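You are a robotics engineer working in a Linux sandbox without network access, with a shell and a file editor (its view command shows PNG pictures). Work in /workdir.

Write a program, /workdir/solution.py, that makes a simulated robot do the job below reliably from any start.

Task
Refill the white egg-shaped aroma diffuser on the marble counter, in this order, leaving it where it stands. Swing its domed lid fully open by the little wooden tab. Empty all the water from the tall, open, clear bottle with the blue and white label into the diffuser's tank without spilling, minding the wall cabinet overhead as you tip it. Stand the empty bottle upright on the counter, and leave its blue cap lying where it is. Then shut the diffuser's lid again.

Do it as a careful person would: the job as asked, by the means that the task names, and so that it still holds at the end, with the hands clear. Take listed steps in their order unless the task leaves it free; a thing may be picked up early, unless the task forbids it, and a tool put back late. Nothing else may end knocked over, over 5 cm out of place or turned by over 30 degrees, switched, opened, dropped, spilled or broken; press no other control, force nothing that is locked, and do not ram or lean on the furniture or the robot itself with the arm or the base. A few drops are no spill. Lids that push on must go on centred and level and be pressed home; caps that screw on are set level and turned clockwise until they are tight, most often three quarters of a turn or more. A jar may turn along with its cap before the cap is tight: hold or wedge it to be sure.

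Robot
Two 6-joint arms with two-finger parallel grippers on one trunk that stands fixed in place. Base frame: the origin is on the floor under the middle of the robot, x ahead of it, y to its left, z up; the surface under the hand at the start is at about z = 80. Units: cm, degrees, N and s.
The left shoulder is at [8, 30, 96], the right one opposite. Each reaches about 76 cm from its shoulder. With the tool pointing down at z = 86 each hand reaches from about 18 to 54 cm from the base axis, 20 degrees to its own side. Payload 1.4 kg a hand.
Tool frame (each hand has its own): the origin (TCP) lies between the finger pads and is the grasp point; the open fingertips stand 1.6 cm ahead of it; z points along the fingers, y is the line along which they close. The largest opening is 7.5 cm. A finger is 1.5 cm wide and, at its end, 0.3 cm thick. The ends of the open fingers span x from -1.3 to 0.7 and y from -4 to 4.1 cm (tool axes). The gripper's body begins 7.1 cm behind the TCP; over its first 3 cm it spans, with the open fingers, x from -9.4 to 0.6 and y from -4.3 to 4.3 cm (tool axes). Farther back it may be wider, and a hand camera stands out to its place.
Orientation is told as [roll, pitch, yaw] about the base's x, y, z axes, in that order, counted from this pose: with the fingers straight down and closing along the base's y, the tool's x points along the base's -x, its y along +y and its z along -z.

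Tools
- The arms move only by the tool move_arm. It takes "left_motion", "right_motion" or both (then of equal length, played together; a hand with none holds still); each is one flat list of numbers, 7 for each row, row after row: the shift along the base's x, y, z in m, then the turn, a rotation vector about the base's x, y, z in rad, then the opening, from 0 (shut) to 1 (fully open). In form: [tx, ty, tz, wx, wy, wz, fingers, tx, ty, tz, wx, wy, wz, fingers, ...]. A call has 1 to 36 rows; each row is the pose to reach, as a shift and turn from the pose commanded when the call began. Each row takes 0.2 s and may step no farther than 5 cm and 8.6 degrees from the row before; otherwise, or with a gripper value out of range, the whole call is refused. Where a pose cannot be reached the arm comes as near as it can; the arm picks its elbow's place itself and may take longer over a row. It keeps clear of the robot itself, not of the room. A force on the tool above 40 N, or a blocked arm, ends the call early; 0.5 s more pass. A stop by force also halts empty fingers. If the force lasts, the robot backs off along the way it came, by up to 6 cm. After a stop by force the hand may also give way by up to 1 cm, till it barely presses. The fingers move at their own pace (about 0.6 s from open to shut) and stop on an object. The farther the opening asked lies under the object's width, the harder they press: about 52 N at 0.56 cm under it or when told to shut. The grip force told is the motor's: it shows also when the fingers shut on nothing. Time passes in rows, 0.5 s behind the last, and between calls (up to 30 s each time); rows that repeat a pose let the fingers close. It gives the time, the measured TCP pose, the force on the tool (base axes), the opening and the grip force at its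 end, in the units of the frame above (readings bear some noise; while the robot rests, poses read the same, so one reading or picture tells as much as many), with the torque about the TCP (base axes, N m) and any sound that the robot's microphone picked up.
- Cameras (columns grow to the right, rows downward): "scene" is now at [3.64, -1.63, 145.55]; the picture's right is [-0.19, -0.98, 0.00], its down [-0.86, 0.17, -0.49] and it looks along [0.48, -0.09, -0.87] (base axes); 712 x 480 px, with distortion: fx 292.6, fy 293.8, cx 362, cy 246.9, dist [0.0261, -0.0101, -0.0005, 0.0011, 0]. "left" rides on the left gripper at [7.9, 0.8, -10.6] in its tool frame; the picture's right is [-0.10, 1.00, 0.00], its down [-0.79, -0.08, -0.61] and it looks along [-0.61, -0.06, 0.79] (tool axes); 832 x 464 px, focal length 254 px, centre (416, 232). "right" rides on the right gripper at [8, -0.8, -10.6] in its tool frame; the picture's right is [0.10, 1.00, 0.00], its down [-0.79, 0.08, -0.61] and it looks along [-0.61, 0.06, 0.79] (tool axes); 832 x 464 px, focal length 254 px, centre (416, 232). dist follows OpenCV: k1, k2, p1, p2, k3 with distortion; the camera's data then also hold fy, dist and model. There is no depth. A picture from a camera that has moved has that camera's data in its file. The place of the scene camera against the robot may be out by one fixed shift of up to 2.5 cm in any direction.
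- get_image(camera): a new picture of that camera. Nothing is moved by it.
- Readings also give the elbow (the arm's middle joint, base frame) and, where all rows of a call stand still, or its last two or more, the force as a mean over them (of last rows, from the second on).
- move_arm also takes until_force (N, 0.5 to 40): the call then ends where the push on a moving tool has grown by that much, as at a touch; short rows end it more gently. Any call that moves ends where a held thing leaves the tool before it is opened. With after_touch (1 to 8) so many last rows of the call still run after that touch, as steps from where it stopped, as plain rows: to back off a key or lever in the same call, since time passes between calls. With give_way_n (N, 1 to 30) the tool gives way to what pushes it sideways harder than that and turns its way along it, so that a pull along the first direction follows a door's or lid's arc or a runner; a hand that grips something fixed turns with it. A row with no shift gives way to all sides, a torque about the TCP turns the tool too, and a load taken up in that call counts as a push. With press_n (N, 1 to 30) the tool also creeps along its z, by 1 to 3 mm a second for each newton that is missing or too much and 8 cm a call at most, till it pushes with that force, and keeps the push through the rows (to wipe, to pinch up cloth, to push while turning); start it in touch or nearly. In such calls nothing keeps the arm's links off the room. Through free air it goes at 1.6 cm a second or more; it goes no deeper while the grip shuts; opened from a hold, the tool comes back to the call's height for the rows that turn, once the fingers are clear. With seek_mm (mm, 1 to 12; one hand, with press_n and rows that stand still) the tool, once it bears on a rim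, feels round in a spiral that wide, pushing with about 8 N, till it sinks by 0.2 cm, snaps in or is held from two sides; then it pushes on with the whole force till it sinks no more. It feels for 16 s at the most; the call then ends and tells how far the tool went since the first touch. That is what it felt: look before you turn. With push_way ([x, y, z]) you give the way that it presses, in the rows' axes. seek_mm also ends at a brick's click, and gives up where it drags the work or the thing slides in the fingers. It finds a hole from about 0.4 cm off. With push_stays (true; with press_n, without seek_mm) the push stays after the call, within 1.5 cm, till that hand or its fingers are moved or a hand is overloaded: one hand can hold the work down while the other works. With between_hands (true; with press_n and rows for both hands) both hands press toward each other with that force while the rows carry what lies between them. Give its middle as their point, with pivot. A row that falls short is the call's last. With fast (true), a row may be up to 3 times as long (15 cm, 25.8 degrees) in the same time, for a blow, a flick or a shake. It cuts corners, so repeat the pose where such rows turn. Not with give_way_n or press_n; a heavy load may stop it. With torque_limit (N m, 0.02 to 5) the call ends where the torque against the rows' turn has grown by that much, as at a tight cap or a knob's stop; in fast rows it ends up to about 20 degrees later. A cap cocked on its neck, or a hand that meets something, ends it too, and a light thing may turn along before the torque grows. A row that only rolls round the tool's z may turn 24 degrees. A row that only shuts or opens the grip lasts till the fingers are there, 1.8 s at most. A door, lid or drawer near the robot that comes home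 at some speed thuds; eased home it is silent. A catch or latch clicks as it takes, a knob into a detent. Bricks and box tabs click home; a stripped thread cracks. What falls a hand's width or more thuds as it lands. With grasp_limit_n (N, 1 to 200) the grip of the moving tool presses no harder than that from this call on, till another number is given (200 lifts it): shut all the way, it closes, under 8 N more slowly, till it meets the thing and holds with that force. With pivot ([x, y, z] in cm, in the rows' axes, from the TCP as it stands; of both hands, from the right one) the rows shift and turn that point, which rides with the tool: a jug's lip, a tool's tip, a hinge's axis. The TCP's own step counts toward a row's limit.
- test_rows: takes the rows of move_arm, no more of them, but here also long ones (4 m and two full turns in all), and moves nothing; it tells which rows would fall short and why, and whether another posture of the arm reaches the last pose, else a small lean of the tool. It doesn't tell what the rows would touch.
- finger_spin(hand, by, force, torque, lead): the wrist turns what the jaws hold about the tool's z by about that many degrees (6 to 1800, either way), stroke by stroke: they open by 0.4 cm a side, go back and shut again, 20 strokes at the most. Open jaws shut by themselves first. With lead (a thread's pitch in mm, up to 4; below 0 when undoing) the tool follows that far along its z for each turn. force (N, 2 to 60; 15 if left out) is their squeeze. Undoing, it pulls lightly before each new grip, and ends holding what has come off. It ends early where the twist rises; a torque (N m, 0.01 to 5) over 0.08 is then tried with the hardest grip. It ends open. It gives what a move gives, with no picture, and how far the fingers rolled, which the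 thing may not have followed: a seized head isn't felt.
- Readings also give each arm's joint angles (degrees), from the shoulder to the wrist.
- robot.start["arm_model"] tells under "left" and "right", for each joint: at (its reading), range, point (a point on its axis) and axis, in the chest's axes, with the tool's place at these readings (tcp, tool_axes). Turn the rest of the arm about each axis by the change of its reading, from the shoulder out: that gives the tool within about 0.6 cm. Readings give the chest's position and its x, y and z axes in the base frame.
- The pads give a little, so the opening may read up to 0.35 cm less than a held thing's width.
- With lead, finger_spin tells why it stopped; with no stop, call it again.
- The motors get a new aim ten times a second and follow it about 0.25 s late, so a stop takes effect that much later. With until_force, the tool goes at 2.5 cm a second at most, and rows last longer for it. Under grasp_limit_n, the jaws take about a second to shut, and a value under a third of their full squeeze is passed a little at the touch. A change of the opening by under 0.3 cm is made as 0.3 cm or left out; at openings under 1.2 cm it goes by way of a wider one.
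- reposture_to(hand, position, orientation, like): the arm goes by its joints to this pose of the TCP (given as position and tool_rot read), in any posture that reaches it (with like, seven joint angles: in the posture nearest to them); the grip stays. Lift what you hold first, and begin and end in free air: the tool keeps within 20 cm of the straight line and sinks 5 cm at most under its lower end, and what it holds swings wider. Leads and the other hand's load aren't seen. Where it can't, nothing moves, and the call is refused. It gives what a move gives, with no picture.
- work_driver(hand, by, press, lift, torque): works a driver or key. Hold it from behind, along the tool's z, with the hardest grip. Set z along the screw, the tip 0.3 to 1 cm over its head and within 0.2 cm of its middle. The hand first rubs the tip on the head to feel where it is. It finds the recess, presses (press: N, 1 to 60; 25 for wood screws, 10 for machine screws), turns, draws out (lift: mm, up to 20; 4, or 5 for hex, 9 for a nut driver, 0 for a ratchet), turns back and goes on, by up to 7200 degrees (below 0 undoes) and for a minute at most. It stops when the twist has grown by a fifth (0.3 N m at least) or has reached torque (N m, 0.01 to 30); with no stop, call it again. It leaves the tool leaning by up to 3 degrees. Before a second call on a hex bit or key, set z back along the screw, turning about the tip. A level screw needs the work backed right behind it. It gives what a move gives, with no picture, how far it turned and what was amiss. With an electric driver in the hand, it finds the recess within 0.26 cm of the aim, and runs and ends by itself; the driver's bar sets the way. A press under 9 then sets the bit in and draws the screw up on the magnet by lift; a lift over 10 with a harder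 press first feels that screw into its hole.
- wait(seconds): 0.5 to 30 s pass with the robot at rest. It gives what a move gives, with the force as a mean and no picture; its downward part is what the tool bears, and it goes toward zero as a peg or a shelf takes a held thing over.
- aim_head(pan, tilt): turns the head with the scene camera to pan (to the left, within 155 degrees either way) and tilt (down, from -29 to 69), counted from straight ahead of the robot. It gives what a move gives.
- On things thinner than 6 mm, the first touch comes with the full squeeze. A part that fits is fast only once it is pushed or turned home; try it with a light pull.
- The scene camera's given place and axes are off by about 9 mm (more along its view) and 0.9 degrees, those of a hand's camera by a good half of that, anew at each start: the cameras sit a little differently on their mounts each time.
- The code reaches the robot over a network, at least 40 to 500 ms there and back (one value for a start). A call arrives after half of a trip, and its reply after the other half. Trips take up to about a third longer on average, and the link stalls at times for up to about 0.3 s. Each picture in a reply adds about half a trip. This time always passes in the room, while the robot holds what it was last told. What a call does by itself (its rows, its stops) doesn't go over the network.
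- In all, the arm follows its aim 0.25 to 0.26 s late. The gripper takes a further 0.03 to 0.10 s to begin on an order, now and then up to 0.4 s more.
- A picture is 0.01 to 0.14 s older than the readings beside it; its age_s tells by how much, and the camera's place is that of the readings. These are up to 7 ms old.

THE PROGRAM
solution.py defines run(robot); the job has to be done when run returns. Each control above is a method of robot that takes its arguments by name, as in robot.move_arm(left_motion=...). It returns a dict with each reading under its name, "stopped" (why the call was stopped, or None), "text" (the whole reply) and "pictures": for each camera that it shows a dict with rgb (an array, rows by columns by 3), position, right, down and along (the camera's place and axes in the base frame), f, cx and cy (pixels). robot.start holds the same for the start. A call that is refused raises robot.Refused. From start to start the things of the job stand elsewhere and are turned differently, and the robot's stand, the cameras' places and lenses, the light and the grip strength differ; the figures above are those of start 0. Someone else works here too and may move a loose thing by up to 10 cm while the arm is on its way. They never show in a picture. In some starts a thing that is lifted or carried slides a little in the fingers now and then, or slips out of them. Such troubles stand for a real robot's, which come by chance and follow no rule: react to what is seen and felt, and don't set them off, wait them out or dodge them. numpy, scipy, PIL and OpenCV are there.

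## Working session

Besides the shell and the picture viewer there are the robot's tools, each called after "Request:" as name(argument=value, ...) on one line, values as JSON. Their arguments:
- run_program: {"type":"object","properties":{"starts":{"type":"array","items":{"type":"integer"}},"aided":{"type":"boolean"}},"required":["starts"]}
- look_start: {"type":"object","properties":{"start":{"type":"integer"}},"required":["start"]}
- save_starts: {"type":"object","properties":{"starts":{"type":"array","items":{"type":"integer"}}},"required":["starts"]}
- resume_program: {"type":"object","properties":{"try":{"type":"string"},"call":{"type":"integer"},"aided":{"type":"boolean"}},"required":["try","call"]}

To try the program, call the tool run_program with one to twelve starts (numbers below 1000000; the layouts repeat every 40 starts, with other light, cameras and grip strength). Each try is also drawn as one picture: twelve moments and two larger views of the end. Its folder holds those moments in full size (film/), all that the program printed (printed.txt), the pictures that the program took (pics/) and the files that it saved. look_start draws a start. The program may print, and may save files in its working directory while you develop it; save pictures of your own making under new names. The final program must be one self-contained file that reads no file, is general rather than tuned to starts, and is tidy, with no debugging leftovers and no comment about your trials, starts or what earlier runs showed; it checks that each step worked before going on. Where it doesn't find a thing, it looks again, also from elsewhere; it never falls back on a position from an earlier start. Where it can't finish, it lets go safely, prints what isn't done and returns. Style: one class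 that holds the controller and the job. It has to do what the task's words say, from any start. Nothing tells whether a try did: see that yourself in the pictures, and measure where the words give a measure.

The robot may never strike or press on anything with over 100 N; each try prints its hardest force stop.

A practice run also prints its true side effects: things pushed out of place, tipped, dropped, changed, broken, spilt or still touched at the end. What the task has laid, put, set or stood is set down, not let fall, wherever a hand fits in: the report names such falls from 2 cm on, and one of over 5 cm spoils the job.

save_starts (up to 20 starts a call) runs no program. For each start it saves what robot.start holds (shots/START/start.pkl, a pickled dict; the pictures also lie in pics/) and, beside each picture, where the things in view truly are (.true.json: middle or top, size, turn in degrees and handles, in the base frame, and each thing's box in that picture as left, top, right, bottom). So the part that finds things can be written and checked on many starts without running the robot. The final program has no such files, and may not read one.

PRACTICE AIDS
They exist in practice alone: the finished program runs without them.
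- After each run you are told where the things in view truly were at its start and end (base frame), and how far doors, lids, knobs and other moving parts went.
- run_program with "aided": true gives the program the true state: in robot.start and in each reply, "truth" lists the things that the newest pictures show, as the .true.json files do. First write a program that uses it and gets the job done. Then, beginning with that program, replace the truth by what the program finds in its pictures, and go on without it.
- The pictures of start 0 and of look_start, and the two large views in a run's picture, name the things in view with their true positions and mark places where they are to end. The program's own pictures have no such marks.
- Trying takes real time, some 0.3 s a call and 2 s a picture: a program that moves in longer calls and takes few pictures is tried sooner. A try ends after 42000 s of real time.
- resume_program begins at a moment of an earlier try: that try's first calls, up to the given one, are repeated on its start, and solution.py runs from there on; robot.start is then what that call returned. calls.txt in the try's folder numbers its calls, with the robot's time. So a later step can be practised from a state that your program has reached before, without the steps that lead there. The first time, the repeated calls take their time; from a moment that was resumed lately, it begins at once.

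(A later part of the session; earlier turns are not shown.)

```bash
cd /workdir && wc -l src/* && cat build.sh && ls dev runs 2>/dev/null | head -150
```

```text
  280 src/00_head.py
  556 src/10_vision.py
   94 src/20_motion.py
  216 src/30_plan.py
  295 src/40_job.py
 1441 total
#!/bin/bash
cd /workdir; cat src/*.py > dev/core.py; cat src/*.py "$@" > solution.py
dev:
an.py
c1.py
c2.py
cal.pkl
core.py
d1.py
e1.py
e2.py
e3.py
e4.py
e5.py
e6.py
ed.py
f1.py
f2.py
f3.py
im.py
key.py
kin.py
lv.py
lv2.py
n.py
o1.py
o2.py
o3.py
o4.py
off.py
p1.py
p2.py
p3.py
p4.py
p5.py
probe.pkl
pv.py
r1.py
r2.py
rep.py
s1.py
s2.py
snap.py
state_015_start8.pkl
state_021_start33.pkl
t1.py
t2.py
t3.py
t4.py
t5.py
t6.py
t7.py
t8.py
trk.py
w1.py
why.py
x1.py
x2.py
x3.py
x4.py
x5.py
x6.py
x_common.py

runs:
003_start0
004_start2
004_start26
004_start30
005_start22
006_start30
007_start30
008_start110
008_start30
008_start70
009_start47
009_start7
010_start30
011_start22
011_start30
012_start22
012_start30
012_start33
013_start26
014_start9
015_start8
016_start8
017_start8
018_start8
019_start8
020_start20
021_start22
021_start26
021_start33
021_start9
022_start33
```

```bash
cd /workdir && cat src/00_head.py src/20_motion.py
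```

```text
"""Refill the aroma diffuser: open its lid, empty the bottle into it, stand the bottle up, shut the lid.

Lengths are in cm and angles in radians. One Kalman filter holds where the things are and how far
the arms and cameras are from their readings; it is fed by fitting outlines to the pictures. Every
motion is planned with the arm's own kinematics against a model of the room.
"""
import math
from types import SimpleNamespace

import cv2
import numpy as np
from scipy.ndimage import distance_transform_edt, grey_erosion, map_coordinates
from scipy.spatial.transform import Rotation

DEG = math.pi / 180
UP = np.array([0.0, 0.0, 1.0])
HANDS = ("right", "left")
CAMERAS = ("scene",) + HANDS
OTHER = {"right": "left", "left": "right"}
SIDE = {"right": 1, "left": -1}
THINGS = ("bottle", "diffuser")

# The arm, from the shoulder out.
ARM_BASE = {hand: np.array([6.0, -30.0 * side, 96.0]) for hand, side in SIDE.items()}
SHOULDER, UPPER_ARM, FOREARM, WRIST, HAND, CRANK = 2.0, 26.4, 25.22, 7.4, 16.62, 4.4
FOREARM_BEND = 13.76 * DEG
JOINT_LOW = np.radians([-140, -84, 24, -86, 8, -116])
JOINT_HIGH = np.radians([140, 114, 166, 86, 172, 116])
# How far friction makes each joint trail its command, and how much more for each cm of reach.
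JOINT_FRICTION = np.radians([[0.2, 0, 0.5, 0.33, 0.24, 0.28], [0, 0.019, 0, 0, 0, 0]])
# The trunk's platform and shoulders as boxes (middle, half size), alike to the left and right.
TRUNK = np.array([[[0, 0, 80], [17.0, 43, 6.5]], [[0, 30, 80], [11.5, 4.5, 21]]])
REST = np.radians([-4, -36, 119, 62, 90, 0])
# Where the head looks, and how the arms are turned from their rest, to see the counter anew.
LOOKS = ((-12, 50, [0, 0, 0, 0, 0, 0]), (-25, 56, [14, 0, -6, 4, 0, 0]), (0, 46, [4, -6, 0, -6, -15, 0]))
TOOL_DOWN = np.diag([-1.0, 1.0, -1.0])
FULL_OPENING = 7.5
CAMERA_PLACE = {"right": np.array([8.02, -0.75, -10.52]), "left": np.array([7.91, 0.86, -10.63])}
CAMERA_AXES = {hand: np.array([[0.0975 * side, 0.9952, 0.0], [-0.7871, 0.0771 * side, -0.612],
                               [-0.6091, 0.0596 * side, 0.7908]]).T for hand, side in SIDE.items()}
# A finger's outline as its own camera sees it (tool axes, y counted outward from the pad).
FINGER_OUTLINE = np.array([[-3.51, 0, -2.4], [-0.7, 0, 1.6], [0.59, 0, 1.6], [0.59, 0.26, 1.6],
                           [0.71, 0.66, -1.22], [0.74, 1.88, -4.2]])
FINGER_HULL = np.vstack([FINGER_OUTLINE, [[0.8, 2.6, -5.4], [0.8, 2.6, -6.5], [0.8, 0, -6.5], [-5, 0, -4]]])
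PALM_HULL = np.array([[x, y, z] for x in (-9.2, 0.8) for y in (-4.5, 4.5) for z in (-5.4, -8.3)])
# Points on the ends of the shut fingers.
FINGERTIP = np.array([0.0, 0.0, 1.6])
FINGERTIP_POINTS = np.array([[0.6 - share * (1.3 + 0.7 * back), side * (0.26 + 0.145 * back), 1.6 - back]
                             for back in (0, 0.25, 0.5, 0.8, 1.1, 1.5, 1.9, 2.4, 3.0, 3.8)
                             for share in (0, 0.3, 0.65, 1) for side in (1, -1)])
# Balls (x, y, z, radius) that hold a finger and the rest of the hand; the first of them are the fingers' ends.
FINGER_BALLS = np.array([[-0.45, 0.13, 1.35, 0.3], [0.35, 0.13, 1.35, 0.3], [-1.3, 0.2, 0, 0.45], [0.3, 0.2, 0, 0.45],
                         [-2.3, 0.35, -1.5, 0.6], [0.2, 0.35, -1.5, 0.6], [-3.3, 0.6, -3.2, 0.9], [-0.1, 0.7, -3.2, 1.0],
                         [-0.4, 1.3, -5.2, 1.4], [-4.2, 1.3, -5.0, 1.4], [-7.7, 1.2, -5.3, 1.5]])
TIP_BALLS = 14
HAND_BALLS = np.array([[x, y, -7.2, 1.8] for x in (-7.8, -4.3, -0.7) for y in (-3.2, 0, 3.2)]
                      + [[-4.4, 0, z, 3.1] for z in (-10.5, -13.5, -16.5)]
                      + [[8.6, 0, -11.3, 2.4], [4.5, 0, -11.3, 1.0], [1, 0, -11.3, 1.0]])

# The furniture, and the centimetre grid on which the things that stand about are mapped.
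COUNTER, COUNTER_DEPTH = 80.0, 55.0
MAP_CORNER, MAP_SIZE = np.array([15.0, -62.0, COUNTER]), (72, 112, 40)
TILE_HEIGHT, TALLEST = 15.08, 24.0
CABINET_HEIGHT, CABINET_DEPTH = 50.0, 25.0
SOCKET_HEIGHT, PLUGS_HALF = 22.0, np.array([4.0, 6.0, 3.2])

# The diffuser as (radius, height) profiles; its x axis points from the hinge to the tab.
FOOT_PROFILE = np.array([[5.34, 0.0], [6.08, 1.2], [5.9, 3.6]])
BODY_PROFILE = np.array([[5.28, 3.6], [5.56, 5.5], [5.22, 8.3], [4.63, 11.0]])
DOME_PROFILE = np.array([[4.62, 11.05], [3.25, 12.9], [1.8, 13.65], [0.3, 14.1]])
HINGE = np.array([-4.8, 0.0, 11.1])
TAB_MIDDLE, TAB_HALF = np.array([4.94, 0.0, 11.5]), np.array([0.79, 1.11, 0.18])
LID_OPEN, OPEN_ENOUGH, SHUT_ENOUGH = 105 * DEG, 97 * DEG, 3.5 * DEG
DIFFUSER_SPREAD = [2.5, 2.5, 0.15, 1.3 * DEG, 1.3 * DEG, 0.25]

# The bottle: its profile, and the heights of its blue band, label line and neck ring.
BOTTLE_RADIUS, BOTTLE_HEIGHT, NECK_RADIUS = 3.39, 18.8, 1.51
BOTTLE_PROFILE = np.array([[3.4, 0.0], [3.4, 13.5], [1.6, 17.0], [1.5, 18.8]])
BOTTLE_BALLS = np.array([[0, 0, z, r] for z, r in ((2.4, 3.8), (5.5, 3.7), (8.5, 3.7), (11.5, 3.7), (15, 2.7), (17.6, 1.8))])
BAND_LOW, BAND_HIGH, LABEL_TOP, NECK_RING = 2.49, 4.12, 11.45, 17.31
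LIP = np.array([1.25, 0.0, BOTTLE_HEIGHT])
BOTTLE_SPREAD = [2.5, 2.5, 0.03, 0.003, 0.003]
# How far a thing may have been nudged on the counter, and the bottle may have slid in the fingers.
NUDGE = {"diffuser": np.array([0.9, 0.9, 0, 0.005, 0.005, 0.12]), "bottle": np.array([0.9, 0.9, 0, 0, 0])}
SLIP = np.array([1.2, 0.05, 0.8, 5 * DEG, 8 * DEG])
# Ways to hold it (the tool's dip, the height of the grip), and from how far ahead and above the hand comes.
GRIPS = ((13 * DEG, 9.1), (18 * DEG, 7.8), (7 * DEG, 10.4))
APPROACH = (-7.0, 1.5)
LIFT, SQUEEZE = 4.0, 20
# The pour: tilt, then how far the lip stays short of the tank's middle and over its rim.
POUR = np.array([[0, 11, 12], [15, 8.5, 10.8], [30, 5.5, 8.7], [44, 2.8, 6.2], [56, 1.5, 4.2], [68, 1.1, 3.0],
                 [80, 1.1, 2.3], [92, 1.15, 2.0], [104, 1.7, 2.0], [116, 1.0, 2.0], [130, 0.3, 2.0]]) * [DEG, 1, 1]
# The tilts at which the aim is checked while no water runs yet, and then the tilt row by row:
# in one brisk sweep, as a thin stream splashes.
DRY_TILTS = np.radians([44, 68])
WET_TILTS = np.radians(np.r_[69, 71, np.linspace(73.5, 104, 13), np.linspace(106, 130, 16)])
DRAINED = 124 * DEG

# Plans that cost more than this touch something or overrun a joint.
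FEASIBLE = 50
MOST_STEPS = 12

# Kinds of outline, told along the outline's outward normal.
COOLER, WARMER, BLUE_LINE, ANY_EDGE, TILE_EDGE, BRIGHTER = range(6)


def unit(v):
    return v / (np.linalg.norm(v, axis=-1, keepdims=True) + 1e-12)


def about(axis, angle):
    """Rotation matrices about the x (0), y (1) or z (2) axis."""
    angle = np.asarray(angle, float)
    i, j = (axis + 1) % 3, (axis + 2) % 3
    m = np.zeros(angle.shape + (3, 3))
    m[..., axis, axis] = 1
    m[..., i, i] = m[..., j, j] = np.cos(angle)
    m[..., j, i] = np.sin(angle)
    m[..., i, j] = -m[..., j, i]
    return m


def turn(vector):
    """The rotation matrices of rotation vectors."""
    return Rotation.from_rotvec(vector).as_matrix()


def turn_vector(matrix):
    return Rotation.from_matrix(matrix).as_rotvec()


def tilted(xy):
    return turn([xy[0], xy[1], 0.0])


def rotate(matrix, vector):
    return np.einsum("...ij,...j->...i", matrix, vector)


def along(points, at):
    """Places on the broken lines through rows of points, with at running from 0 to 1."""
    at = np.asarray(at) * (points.shape[-2] - 1)
    k = np.minimum(at.astype(int), points.shape[-2] - 2)
    return points[..., k, :] + (points[..., k + 1, :] - points[..., k, :]) * (at - k)[..., None]


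def tool_axes(heading, dip, roll):
    """Axes of a tool that points at a heading, dips under the level and is rolled about its fingers."""
    return about(2, heading) @ about(1, np.asarray(dip) - math.pi / 2) @ TOOL_DOWN @ about(2, roll)


def circle(radius, height, count=32):
    a = np.arange(count) * 2 * math.pi / count
    return np.column_stack([radius * np.cos(a), radius * np.sin(a), np.full(count, height)])


def revolve(profile):
    return np.vstack([circle(r, z) for r, z in profile])


def profile_distance(profile, points):
    """Signed distance, a little short at the edges, from the convex solid that a profile sweeps out."""
    r, z = np.hypot(points[..., 0], points[..., 1]), points[..., 2]
    side = -np.inf
    for (r0, z0), (r1, z1) in zip(profile[:-1], profile[1:]):
        side = np.maximum(side, ((r - r0) * (z1 - z0) - (z - z0) * (r1 - r0)) / math.hypot(r1 - r0, z1 - z0))
    return np.maximum(side, np.maximum(profile[0, 1] - z, z - profile[-1, 1]))


def box_distance(middle, half, points):
    d = np.abs(points - middle) - half
    return np.linalg.norm(np.maximum(d, 0), axis=-1) + np.minimum(d.max(-1), 0)


def forward(hand, q):
    """The joints' places and the tool's pose for joint angles q (any leading shape)."""
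    side, q = SIDE[hand], np.asarray(q, float)
    swing = about(2, side * q[..., 0])
    pitch = q[..., 1] + q[..., 2] + q[..., 3]
    shoulder = ARM_BASE[hand] + SHOULDER * swing[..., 0]
    elbow = shoulder + UPPER_ARM * (swing @ about(1, q[..., 1]))[..., 2]
    wrist = elbow + FOREARM * (swing @ about(1, q[..., 1] + q[..., 2] - FOREARM_BEND))[..., 2]
    link = swing @ about(1, pitch)
    knuckle = wrist + WRIST * link[..., 2]
    axes = link @ about(0, side * (q[..., 4] - math.pi / 2)) @ about(2, side * q[..., 5])
    tcp = knuckle + HAND * axes[..., 2] + CRANK * axes[..., 0]
    return SimpleNamespace(shoulder=shoulder, elbow=elbow, wrist=wrist, knuckle=knuckle,
                           motor=-link[..., 0], tcp=tcp, axes=axes)


def inverse(hand, tcp, axes):
    """Joint angles for tool poses; a pose out of reach gets an elbow angle below its range."""
    side = SIDE[hand]
    w = tcp - HAND * axes[..., 2] - CRANK * axes[..., 0] - ARM_BASE[hand]
    swing = np.arctan2(w[..., 1], w[..., 0])
    local = about(2, -swing) @ axes
    z, x = local[..., 2], local[..., 0]
    pitch = np.arctan2(z[..., 0], z[..., 2]) % (2 * math.pi)
    u = np.hypot(w[..., 0], w[..., 1]) - SHOULDER - WRIST * np.sin(pitch)
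    v = w[..., 2] - WRIST * np.cos(pitch)
    c = (u * u + v * v - UPPER_ARM ** 2 - FOREARM ** 2) / (2 * UPPER_ARM * FOREARM)
    bend = np.arccos(np.clip(c, -1, 1))
    lift = np.arctan2(u, v) - np.arctan2(FOREARM * np.sin(bend), UPPER_ARM + FOREARM * np.cos(bend))
    elbow = bend + FOREARM_BEND - np.maximum(c - 1, 0)
    x0 = np.stack([np.cos(pitch), np.zeros_like(pitch), -np.sin(pitch)], -1)
    roll = np.arctan2((x * np.cross(z, x0)).sum(-1), (x * x0).sum(-1))
    return np.stack([side * swing, lift, elbow, pitch - lift - elbow,
                     math.pi / 2 - side * np.arcsin(np.clip(z[..., 1], -1, 1)), side * roll], -1)


def friction(q):
    arm = forward("right", q)
    return JOINT_FRICTION[0] + JOINT_FRICTION[1] * np.linalg.norm((arm.knuckle - arm.shoulder)[:2])


def joint_room(q):
    """How far the joint nearest to an end of its range is from it."""
    return np.minimum(q - JOINT_LOW, JOINT_HIGH - q).min(-1)


def shortfall(value, wanted):
    """A cost that grows as a margin is used up, and is unbearable once it is gone."""
    return 4 * np.maximum(1 - value / wanted, 0) ** 2 + 1000 * (value < 0)


def cheapest_path(layers, toll):
    """The cheapest way through layers of costs on a grid, by one cell a layer at most; toll is by axis."""
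    offsets = np.indices((3,) * len(toll)) - 1
    fees = np.tensordot(toll, np.abs(offsets), 1)
    totals = [layers[0]]
    for layer in layers[1:]:
        totals.append(layer + grey_erosion(totals[-1], structure=-fees, mode="nearest"))
    cells = [np.array(np.unravel_index(np.argmin(totals[-1]), layers[0].shape))]
    for total in totals[-2::-1]:
        near = np.clip(cells[-1] + offsets.reshape(len(toll), -1).T, 0, np.array(total.shape) - 1)
        cells.append(near[np.argmin(total[tuple(near.T)] + fees.ravel())])
    return np.array(cells[::-1]), totals[-1].min() / len(layers)


def smoothed(points, cost):
    """A path with its corners rounded off as far as that costs little."""
    limit = cost(points) + 0.25
    for _ in range(12):
        rounder = np.vstack([points[0], (points[:-2] + 4 * points[1:-1] + points[2:]) / 6, points[-1]])
        if cost(rounder) > limit:
            break
        points = rounder
    return points


def grid(*axes):
    return np.stack(np.meshgrid(*axes, indexing="ij"), -1)


class Trouble(Exception):
    """Something did not go as planned."""


class DiffuserRefill:
    """The controller and the job."""

    def __init__(self, robot):
        self.robot = robot
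        self.random = np.random.default_rng(0)
        self.joints, self.width, self.force = {}, {}, {}
        self.read(robot.start)
        self.command = {hand: self.joints[hand].copy() for hand in HANDS}
        self.sag = {hand: np.zeros(6) for hand in HANDS}
        self.opening = {hand: FULL_OPENING for hand in HANDS}
        self.pictured_at = {hand: self.joints[hand].copy() for hand in HANDS}
        self.holder = None
        self.home = None
        self.lid_touched = self.emptied = False
        self.setbacks = 0
        self.stops = {hand: [] for hand in HANDS}
        self.grip_axes = np.eye(3)
        self.clutter = np.full(MAP_SIZE, 50.0)
        self.side_wall = -45.0
        self.start_filter()


    # ------------------------------------------------------------------ moving

    def read(self, reply):
        for hand in HANDS:
            axes = Rotation.from_euler("xyz", reply[hand + "_tool_rot"], degrees=True).as_matrix() @ TOOL_DOWN
            told = np.radians(np.delete(reply[hand + "_joint angles"], 2))
            exact = inverse(hand, np.array(reply[hand + "_position"]), axes)
            self.joints[hand] = exact if np.abs(exact - told).max() < 0.25 * DEG else told
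            self.width[hand] = reply[hand + "_gripper_width"]
            self.force[hand] = np.array(reply[hand + "_contact_force"])

    def send(self, hand, path, **options):
        """Command a row for each posture; tell whether all of them ran."""
        while len(path):
            start, aim = forward(hand, self.command[hand]), forward(hand, path)
            turns = turn_vector(aim.axes @ start.axes.T)
            count = min(36, np.argmax(np.r_[np.linalg.norm(turns, axis=1), math.pi] > 110 * DEG))
            rows = np.column_stack([(aim.tcp - start.tcp) / 100, turns, np.full(len(path), self.opening[hand] / FULL_OPENING)])
            reply = self.robot.move_arm(**{hand + "_motion": rows[:count].ravel().tolist()}, **options)
            self.read(reply)
            if reply["stopped"] or "out of reach" in reply["text"]:
                self.command[hand] = self.joints[hand].copy()
                return False
            self.command[hand], path = path[count - 1], path[count:]
        return True

    def lead(self, hand, postures):
        """Go through some postures, one a row, leading each joint by its sag and its friction."""
        lead, rows = self.command[hand] - self.sag[hand] - self.joints[hand], []
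        for posture, step in zip(postures, np.diff(postures, axis=0, prepend=self.joints[hand][None])):
            lead = np.clip(lead + 4 * step, -friction(posture), friction(posture))
            rows.append(posture + self.sag[hand] + lead)
        if not self.send(hand, np.array([(self.command[hand] + rows[0]) / 2] + rows)):
            self.give_way(hand)

    def give_way(self, hand):
        """Take the push off an arm that something holds back, and remember where that was."""
        self.stops[hand].append(self.joints[hand].copy())
        self.sag[hand] = np.zeros(6)
        self.send(hand, np.linspace(self.command[hand], self.joints[hand], 5)[1:])
        raise Trouble(f"the {hand} arm was held back on its way")

    def follow(self, hand, path, speed=15.0):
        """Go through some postures at up to that many cm a second."""
        path = np.vstack([self.joints[hand], path])
        path = along(path, np.linspace(0, 1, 20 * len(path) - 19))
        arm = forward(hand, path)
        turns = np.linalg.norm(turn_vector(arm.axes[1:] @ arm.axes[:-1].transpose(0, 2, 1)), axis=1)
        steps = np.maximum(np.linalg.norm(np.diff(arm.tcp, axis=0), axis=1), turns * 28)
        reach = np.r_[0, np.cumsum(steps + 1e-9)]
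        count = math.ceil(reach[-1] / (0.2 * speed)) + 2
        pace = np.minimum(np.minimum(np.arange(count), np.arange(count)[::-1]) + 1, 3)
        self.lead(hand, along(path, np.interp(np.cumsum(pace) / pace.sum() * reach[-1], reach, np.linspace(0, 1, len(path)))))

    @staticmethod
    def apart(hand, one, another):
        return np.linalg.norm(forward(hand, one).tcp - forward(hand, another).tcp)

    def miss(self, hand, goal):
        return self.apart(hand, goal, self.joints[hand])

    def settle(self, hand, goal, tolerance=0.2):
        """Correct a hand in free air till its readings show a posture."""
        for _ in range(3):
            if self.miss(hand, goal) < tolerance and np.abs(goal - self.joints[hand]).max() < 1.5 * DEG:
                return
            self.note_sag(hand)
            self.follow(hand, goal, 4.0)

    def note_sag(self, hand, limit=3.5):
        """Put what friction can't explain of the joints' lag down to the load, up to a limit in cm."""
        q = self.joints[hand]
        self.sag[hand] = np.clip(self.sag[hand], self.command[hand] - q - friction(q), self.command[hand] - q + friction(q))
        if self.miss(hand, q + self.sag[hand]) > limit:
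            self.give_way(hand)

    def push(self, hand, path, tries):
        """Follow a short path against a resistance, pushing harder as long as the hand stays behind."""
        goal = forward(hand, path[-1]).tcp
        way = unit(goal - forward(hand, path[0]).tcp)
        for _ in range(tries):
            self.follow(hand, path, 4.0)
            path = path[-1:]
            self.note("push", hand, 0, path[0])
            if (goal - forward(hand, self.joints[hand]).tcp) @ way < 0.8:
                break
            self.note_sag(hand, 6.0)
        self.sag[hand] = np.zeros(6)

    def grip(self, hand, opening, **options):
        if opening != self.opening[hand]:
            self.opening[hand] = opening
            self.send(hand, np.tile(self.command[hand], (4, 1)), **options)
```

```bash
cd /workdir && cat src/30_plan.py
```

```text
    # ------------------------------------------------------------------ clearance

    @staticmethod
    def spheres(arm, width, held=None):
        """Centres and radii of balls that together hold the arm, its hand and a bottle in it."""
        finger = FINGER_BALLS + [0, width / 2, 0, 0]
        balls = np.vstack([np.stack([finger, finger * [1, -1, 1, 1]], 1).reshape(-1, 4), HAND_BALLS])
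        if held is not None:
            balls = np.vstack([balls, np.column_stack([held[0] + BOTTLE_BALLS[:, :3] @ held[1].T, BOTTLE_BALLS[:, 3]])])
        links = [(arm.knuckle + 4.5 * arm.motor, 3.5), (arm.knuckle + 7.5 * arm.motor, 3.8), (arm.elbow, 6.5),
                 (arm.wrist + 1.2 * arm.motor, 5.1), ((arm.wrist + arm.knuckle) / 2 + 2 * arm.motor, 3.5)]
        links += [(arm.elbow + (arm.wrist - arm.elbow) * t + 2.5 * (1 - t) * UP, 4.6) for t in (0.25, 0.45, 0.65, 0.85)]
        centres = [arm.tcp[..., None, :] + balls[:, :3] @ np.swapaxes(arm.axes, -1, -2),
                   np.stack([centre for centre, _ in links], -2)]
        return np.concatenate(centres, -2), np.r_[balls[:, 3], [radius for _, radius in links]]

    def from_clutter(self, points):
        cells = np.moveaxis(points - MAP_CORNER, -1, 0)
        return map_coordinates(self.clutter, cells, order=1, mode="nearest")

    def from_diffuser(self, points, angle=None):
        (origin, axes), (lid_origin, lid_axes) = self.diffuser(), self.lid(angle=angle)
        body, lid = (points - origin) @ axes, (points - lid_origin) @ lid_axes
        return np.minimum.reduce([profile_distance(FOOT_PROFILE, body), profile_distance(BODY_PROFILE, body),
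                                  profile_distance(DOME_PROFILE, lid), box_distance(TAB_MIDDLE, TAB_HALF, lid)])

    def gaps(self, hand, q, width=None, held=None, bottle=True, swinging=None, angle=None):
        """How clear the arm is of everything in each of these postures.

        held is the pose in the hand of a bottle yet to be taken; bottle=False leaves the bottle out;
        swinging is the lid's angle while the fingertips work at it; angle is that of a lid they must clear.
        """
        held = self.bottle_in_hand() if held is None and bottle and self.holder == hand else held
        centres, radii = self.spheres(self.arm(hand, q), self.opening[hand] if width is None else width, held)
        wall, tips = self.get("wall")[0], np.arange(len(radii)) < TIP_BALLS
        other = self.arm(OTHER[hand], self.joints[OTHER[hand]])
        cabinet = np.array([wall, 0, COUNTER + CABINET_HEIGHT + 40]), np.array([CABINET_DEPTH + 1, 90, 41])
        distances = [centres[..., 2] - COUNTER + 0.8, centres[..., 1] - self.side_wall,
                     wall - centres[..., 0] + np.where(tips, 1.5, -0.3), box_distance(*cabinet, centres),
                     *(box_distance(*box, np.abs(centres)) for box in TRUNK), self.from_clutter(centres),
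                     np.linalg.norm(centres - (other.knuckle + other.tcp) / 2, axis=-1) - 13]
        if swinging is None:
            distances.append(self.from_diffuser(centres, angle))
        else:
            distances.append(self.from_diffuser(centres, swinging) + 0.6 + 9 * tips)
        if bottle and held is None:
            foot, axes = self.bottle()
            distances.append(profile_distance(BOTTLE_PROFILE, (centres - foot) @ axes))
        return (np.minimum.reduce(distances) - radii).min(-1)

    def wariness(self, hand, q):
        """A cost for coming near the postures in which the arm has been stopped."""
        return sum(12 * np.exp(-(((q - stop) / (15 * DEG)) ** 2).sum(-1)) for stop in self.stops[hand])

    def strain(self, hand, q, **case):
        """The cost of postures: how near they come to things and to the ends of the joints."""
        cost = shortfall(joint_room(q), 6 * DEG) + self.wariness(hand, q)
        able = cost < 1000
        cost[able] += shortfall(self.gaps(hand, q[able], **case) - 0.5, 2.0)
        return cost

    def route(self, hand, start, goal, spread, postures=lambda q: q):
        """Postures from start to goal, by way of two points chosen for a short and clear path."""
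        ends = np.array([start, goal])
        floor = min(0.8, self.gaps(hand, postures(ends)).min() - 0.3)
        for attempt in range(4):
            vias, width = along(ends, [1 / 3, 2 / 3]), np.array([spread, spread]) * (1 + 0.4 * attempt)
            for turn_of_search in range(9):
                tries = vias + width * self.random.normal(size=(200, 2, len(start)))
                tries[0] = vias
                lines = np.concatenate([np.tile(ends[:1], (200, 1, 1)), tries, np.tile(ends[1:], (200, 1, 1))], 1)
                q = postures(along(lines, np.linspace(0, 1, 31)))
                arm, gaps, room = forward(hand, q), self.gaps(hand, q), joint_room(q)
                steps = sum(np.linalg.norm(np.diff(p, axis=1), axis=-1) for p in (arm.tcp, arm.knuckle, 8 * q))
                worry = (1 + np.maximum(3 - gaps, 0) ** 2 + 60 * np.maximum(floor + 0.4 - gaps, 0)
                         + 600 * np.maximum(DEG - room, 0) + self.wariness(hand, q))
                order = np.argsort(((steps + 1) * np.maximum(worry[:, 1:], worry[:, :-1])).sum(1))
                vias, width = tries[order[0]], 0.3 * width + 0.6 * tries[order[:15]].std(0)
                if turn_of_search == 0 and order[0] == 0 and gaps[0].min() > 3:
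                    break
            q = postures(along(lines[order[0]], np.linspace(0, 1, 61)))
            if self.gaps(hand, q).min() > floor and joint_room(q).min() > min(0, joint_room(q[[0, -1]]).min() - 0.001):
                return q
        raise Trouble(f"no clear way for the {hand} arm")

    # ------------------------------------------------------------------ planning for the lid

    def on_tab(self, axes, angle, way):
        """For each set of tool axes, the TCP at which the shut fingertips bear on the tab, and how doubtful that is.

        way is 1 for the tab's underside and -1 for its top.
        """
        origin, lid_axes = self.lid(angle=angle)
        points = (FINGERTIP_POINTS - FINGERTIP) @ np.swapaxes(lid_axes.T @ axes, -1, -2)
        tip = np.tile(TAB_MIDDLE, (len(points), 1))

        def top(slack):
            outside = np.maximum(points[..., 0] + tip[:, :1] - TAB_MIDDLE[0] - TAB_HALF[0], np.abs(points[..., 1]) - TAB_HALF[1])
            return (way * points[..., 2] - 3 * np.maximum(outside - slack, 0)).max(1)

        for _ in range(4):
            tip[:, 2] = TAB_MIDDLE[2] - way * (TAB_HALF[2] + top(0))
            placed = points + tip[:, None]
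            gap = profile_distance(DOME_PROFILE, placed).min(1)
            if angle < 20 * DEG:
                below = (placed - HINGE) @ about(1, -angle).T + HINGE
                gap = np.minimum(gap, profile_distance(BODY_PROFILE, below).min(1))
            tip[:, 0] = np.clip(tip[:, 0] + 0.15 - gap, 4.4, 7.0)
        doubt = top(0.15) - top(-0.6) + 3 * np.maximum(0.05 - gap, 0)
        return origin + tip @ lid_axes.T - axes @ FINGERTIP, doubt

    def swing_costs(self, hand, axes, angle, way, bottle):
        """What it costs to push the tab, at one angle of the lid, with each of some sets of tool axes."""
        origin, lid_axes = self.lid(angle=angle)
        rough = self.solve(hand, origin + lid_axes @ (TAB_MIDDLE + [0.2, 0, -0.5 * way]) - axes @ FINGERTIP, axes)
        able = (joint_room(rough) > -3 * DEG) & (way * axes[:, :, 2] @ lid_axes[:, 2] > -0.8)
        costs = np.full(len(axes), 2000.0)
        if able.any():
            tcp, doubt = self.on_tab(axes[able], angle, way)
            costs[able] = (3 * doubt ** 2 + 1000 * (doubt > 2.2) + (np.linalg.norm(tcp - ARM_BASE[hand], axis=1) / 70) ** 3
                           + self.strain(hand, self.solve(hand, tcp, axes[able]), width=0, swinging=angle, bottle=bottle))
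        return costs

    def plan_swing(self, start, end, bottle=True):
        """The hand, and its turn at each of the lid's angles, that best push the tab from start to end."""
        way, plans = np.sign(end - start), []
        angles = np.linspace(start, end, math.ceil(abs(end - start) / (10.6 * DEG)) + 1)
        choices = np.radians(grid(np.arange(-72, 89, 8), np.arange(-16, 65, 8), np.arange(-108, 109, 12)))
        axes = tool_axes(*choices.reshape(-1, 3).T)
        for hand in HANDS:
            layers = np.array([self.swing_costs(hand, axes, angle, way, bottle) for angle in angles])
            cells, cost = cheapest_path(layers.reshape((-1,) + choices.shape[:-1]), [0.4, 0.4, 0.15])
            plans.append((cost, hand, choices[tuple(cells.T)]))
        cost, hand, turns = min(plans)
        turns = smoothed(turns, lambda turns: np.mean(
            [self.swing_costs(hand, tool_axes(*one[:, None]), angle, way, bottle) for one, angle in zip(turns, angles)]))
        return SimpleNamespace(hand=hand, way=way, angles=angles, turns=turns, cost=cost)

    def swing_postures(self, plan, angles, leads=0.0):
        """The postures of a swing at these angles of the lid, with the fingertips that far ahead of the touch."""
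        postures = []
        for angle, lead in np.broadcast(angles, leads):
            at = np.clip((angle - plan.angles[0]) / (plan.angles[-1] - plan.angles[0]), 0, 1)
            axes = tool_axes(*along(plan.turns, [at]).T)
            tcp = self.on_tab(axes, angle, plan.way)[0] + lead * plan.way * self.lid(angle=angle)[1][:, 2]
            postures.append(self.solve(plan.hand, tcp, axes)[0])
        return np.array(postures)

    def way_out(self, hand, q, length=5.0):
        """The straight shift on which the fingers best get clear of the diffuser and the standing bottle."""
        arm, lengths = self.arm(hand, q), np.linspace(0, length, 9)[1:]
        shifts = unit(self.random.normal(size=(500, 1, 3))) * lengths[:, None]
        fingers = FINGERTIP_POINTS + np.sign(FINGERTIP_POINTS) * [0, self.opening[hand] / 2, 0]
        points = arm.tcp + fingers @ arm.axes.T + shifts[..., None, :]
        foot, axes = self.bottle()
        free = np.minimum(self.from_diffuser(points), profile_distance(BOTTLE_PROFILE, (points - foot) @ axes)).min(-1)
        strain = self.strain(hand, self.solve(hand, arm.tcp + shifts, arm.axes), swinging=self.get("lid")[0], bottle=False)
        return shifts[np.argmax((free / (lengths + 0.6)).min(1) - 0.06 * strain.mean(1)), -1]

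    def shifted(self, hand, q, shift, shares):
        """Postures at some shares of a straight shift of the tool."""
        arm = self.arm(hand, q)
        return self.solve(hand, arm.tcp + np.multiply.outer(shares, shift), arm.axes)

    # ------------------------------------------------------------------ planning for the bottle

    @staticmethod
    def held_by(grip):
        """The bottle's foot and axes in the hand that has taken it in one of the GRIPS."""
        axes = tool_axes(0, grip[0], 0).T
        return axes @ [0, 0, -grip[1]], axes

    def holding(self, hand, held, foot, axes):
        """The postures that give a held bottle these poses."""
        tool = axes @ held[1].T
        return self.solve(hand, foot - rotate(tool, held[0]), tool)

    def beside(self, hand, held, foot, axes, share):
        """The postures that lie that share of the APPROACH short of holding an upright bottle."""
        share = np.asarray(share)[..., None]
        return self.holding(hand, held, foot + share * APPROACH[0] * axes[..., 0] + share ** 2 * APPROACH[1] * UP, axes)

    def standing_costs(self, hand, held, places):
        """For each place on the counter, the cost and heading of the best way to take or leave the bottle there."""
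        headings = np.radians(np.arange(-100, 101, 8))
        axes, feet = about(2, headings), np.column_stack([places, np.full(len(places), COUNTER)])[:, None]
        cost = sum(self.strain(hand, self.beside(hand, held, feet + lift * UP, axes, share), width=FULL_OPENING, bottle=False)
                   for share, lift in ((0, 0), (0.5, 0), (1, 0), (0, LIFT)))
        cost += 0.5 * (self.holding(hand, held, feet, axes)[..., 4] - math.pi / 2) ** 2
        return cost.min(1), headings[cost.argmin(1)]

    def pour_postures(self, hand, held, stages, choices):
        """Postures at rows of POUR, for choices of heading, way of tipping from it, extra height and shift aside."""
        tilt, short, height = np.moveaxis(stages, -1, 0)
        heading, side, extra, aside = np.moveaxis(choices, -1, 0)
        toward = about(2, heading + side)
        tipped = toward @ about(1, tilt)
        origin, axes = self.diffuser()
        # The stream carries the farther, the longer it falls.
        offset = np.stack([-short * np.sqrt(1 + extra / height), aside, height + extra], -1)
        lip = origin + axes @ (BODY_PROFILE[-1, 1] * UP) + rotate(toward, offset)
        return self.holding(hand, held, lip - tipped @ LIP, tipped @ about(2, -side))

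    def plan_pour(self, hand, held):
        """The best way for this hand to tip the bottle over the open tank."""
        def costs(stage, choices):
            risk = 0.9 * choices[..., 2] + 1.2 * choices[..., 3] ** 2 + 0.8 * np.cos(choices[..., 1]) ** 2
            return risk * (1 if stage[0] > 75 * DEG else 0.1) + self.strain(
                hand, self.pour_postures(hand, held, stage, choices), width=2 * BOTTLE_RADIUS, held=held, angle=LID_OPEN)

        choices = grid(np.radians(np.arange(-80, 81, 10)), np.radians(np.arange(-100, 101, 10)),
                       [0, 1, 2.2, 4, 6], [-1.6, -0.8, 0, 0.8, 1.6])
        cells, cost = cheapest_path(np.array([costs(stage, choices) for stage in POUR]), [0.4, 0.4, 0.1, 0.2])
        path = smoothed(choices[tuple(cells.T)], lambda path: np.mean([costs(stage, one[None]) for stage, one in zip(POUR, path)]))
        return SimpleNamespace(choices=path, cost=cost)
```

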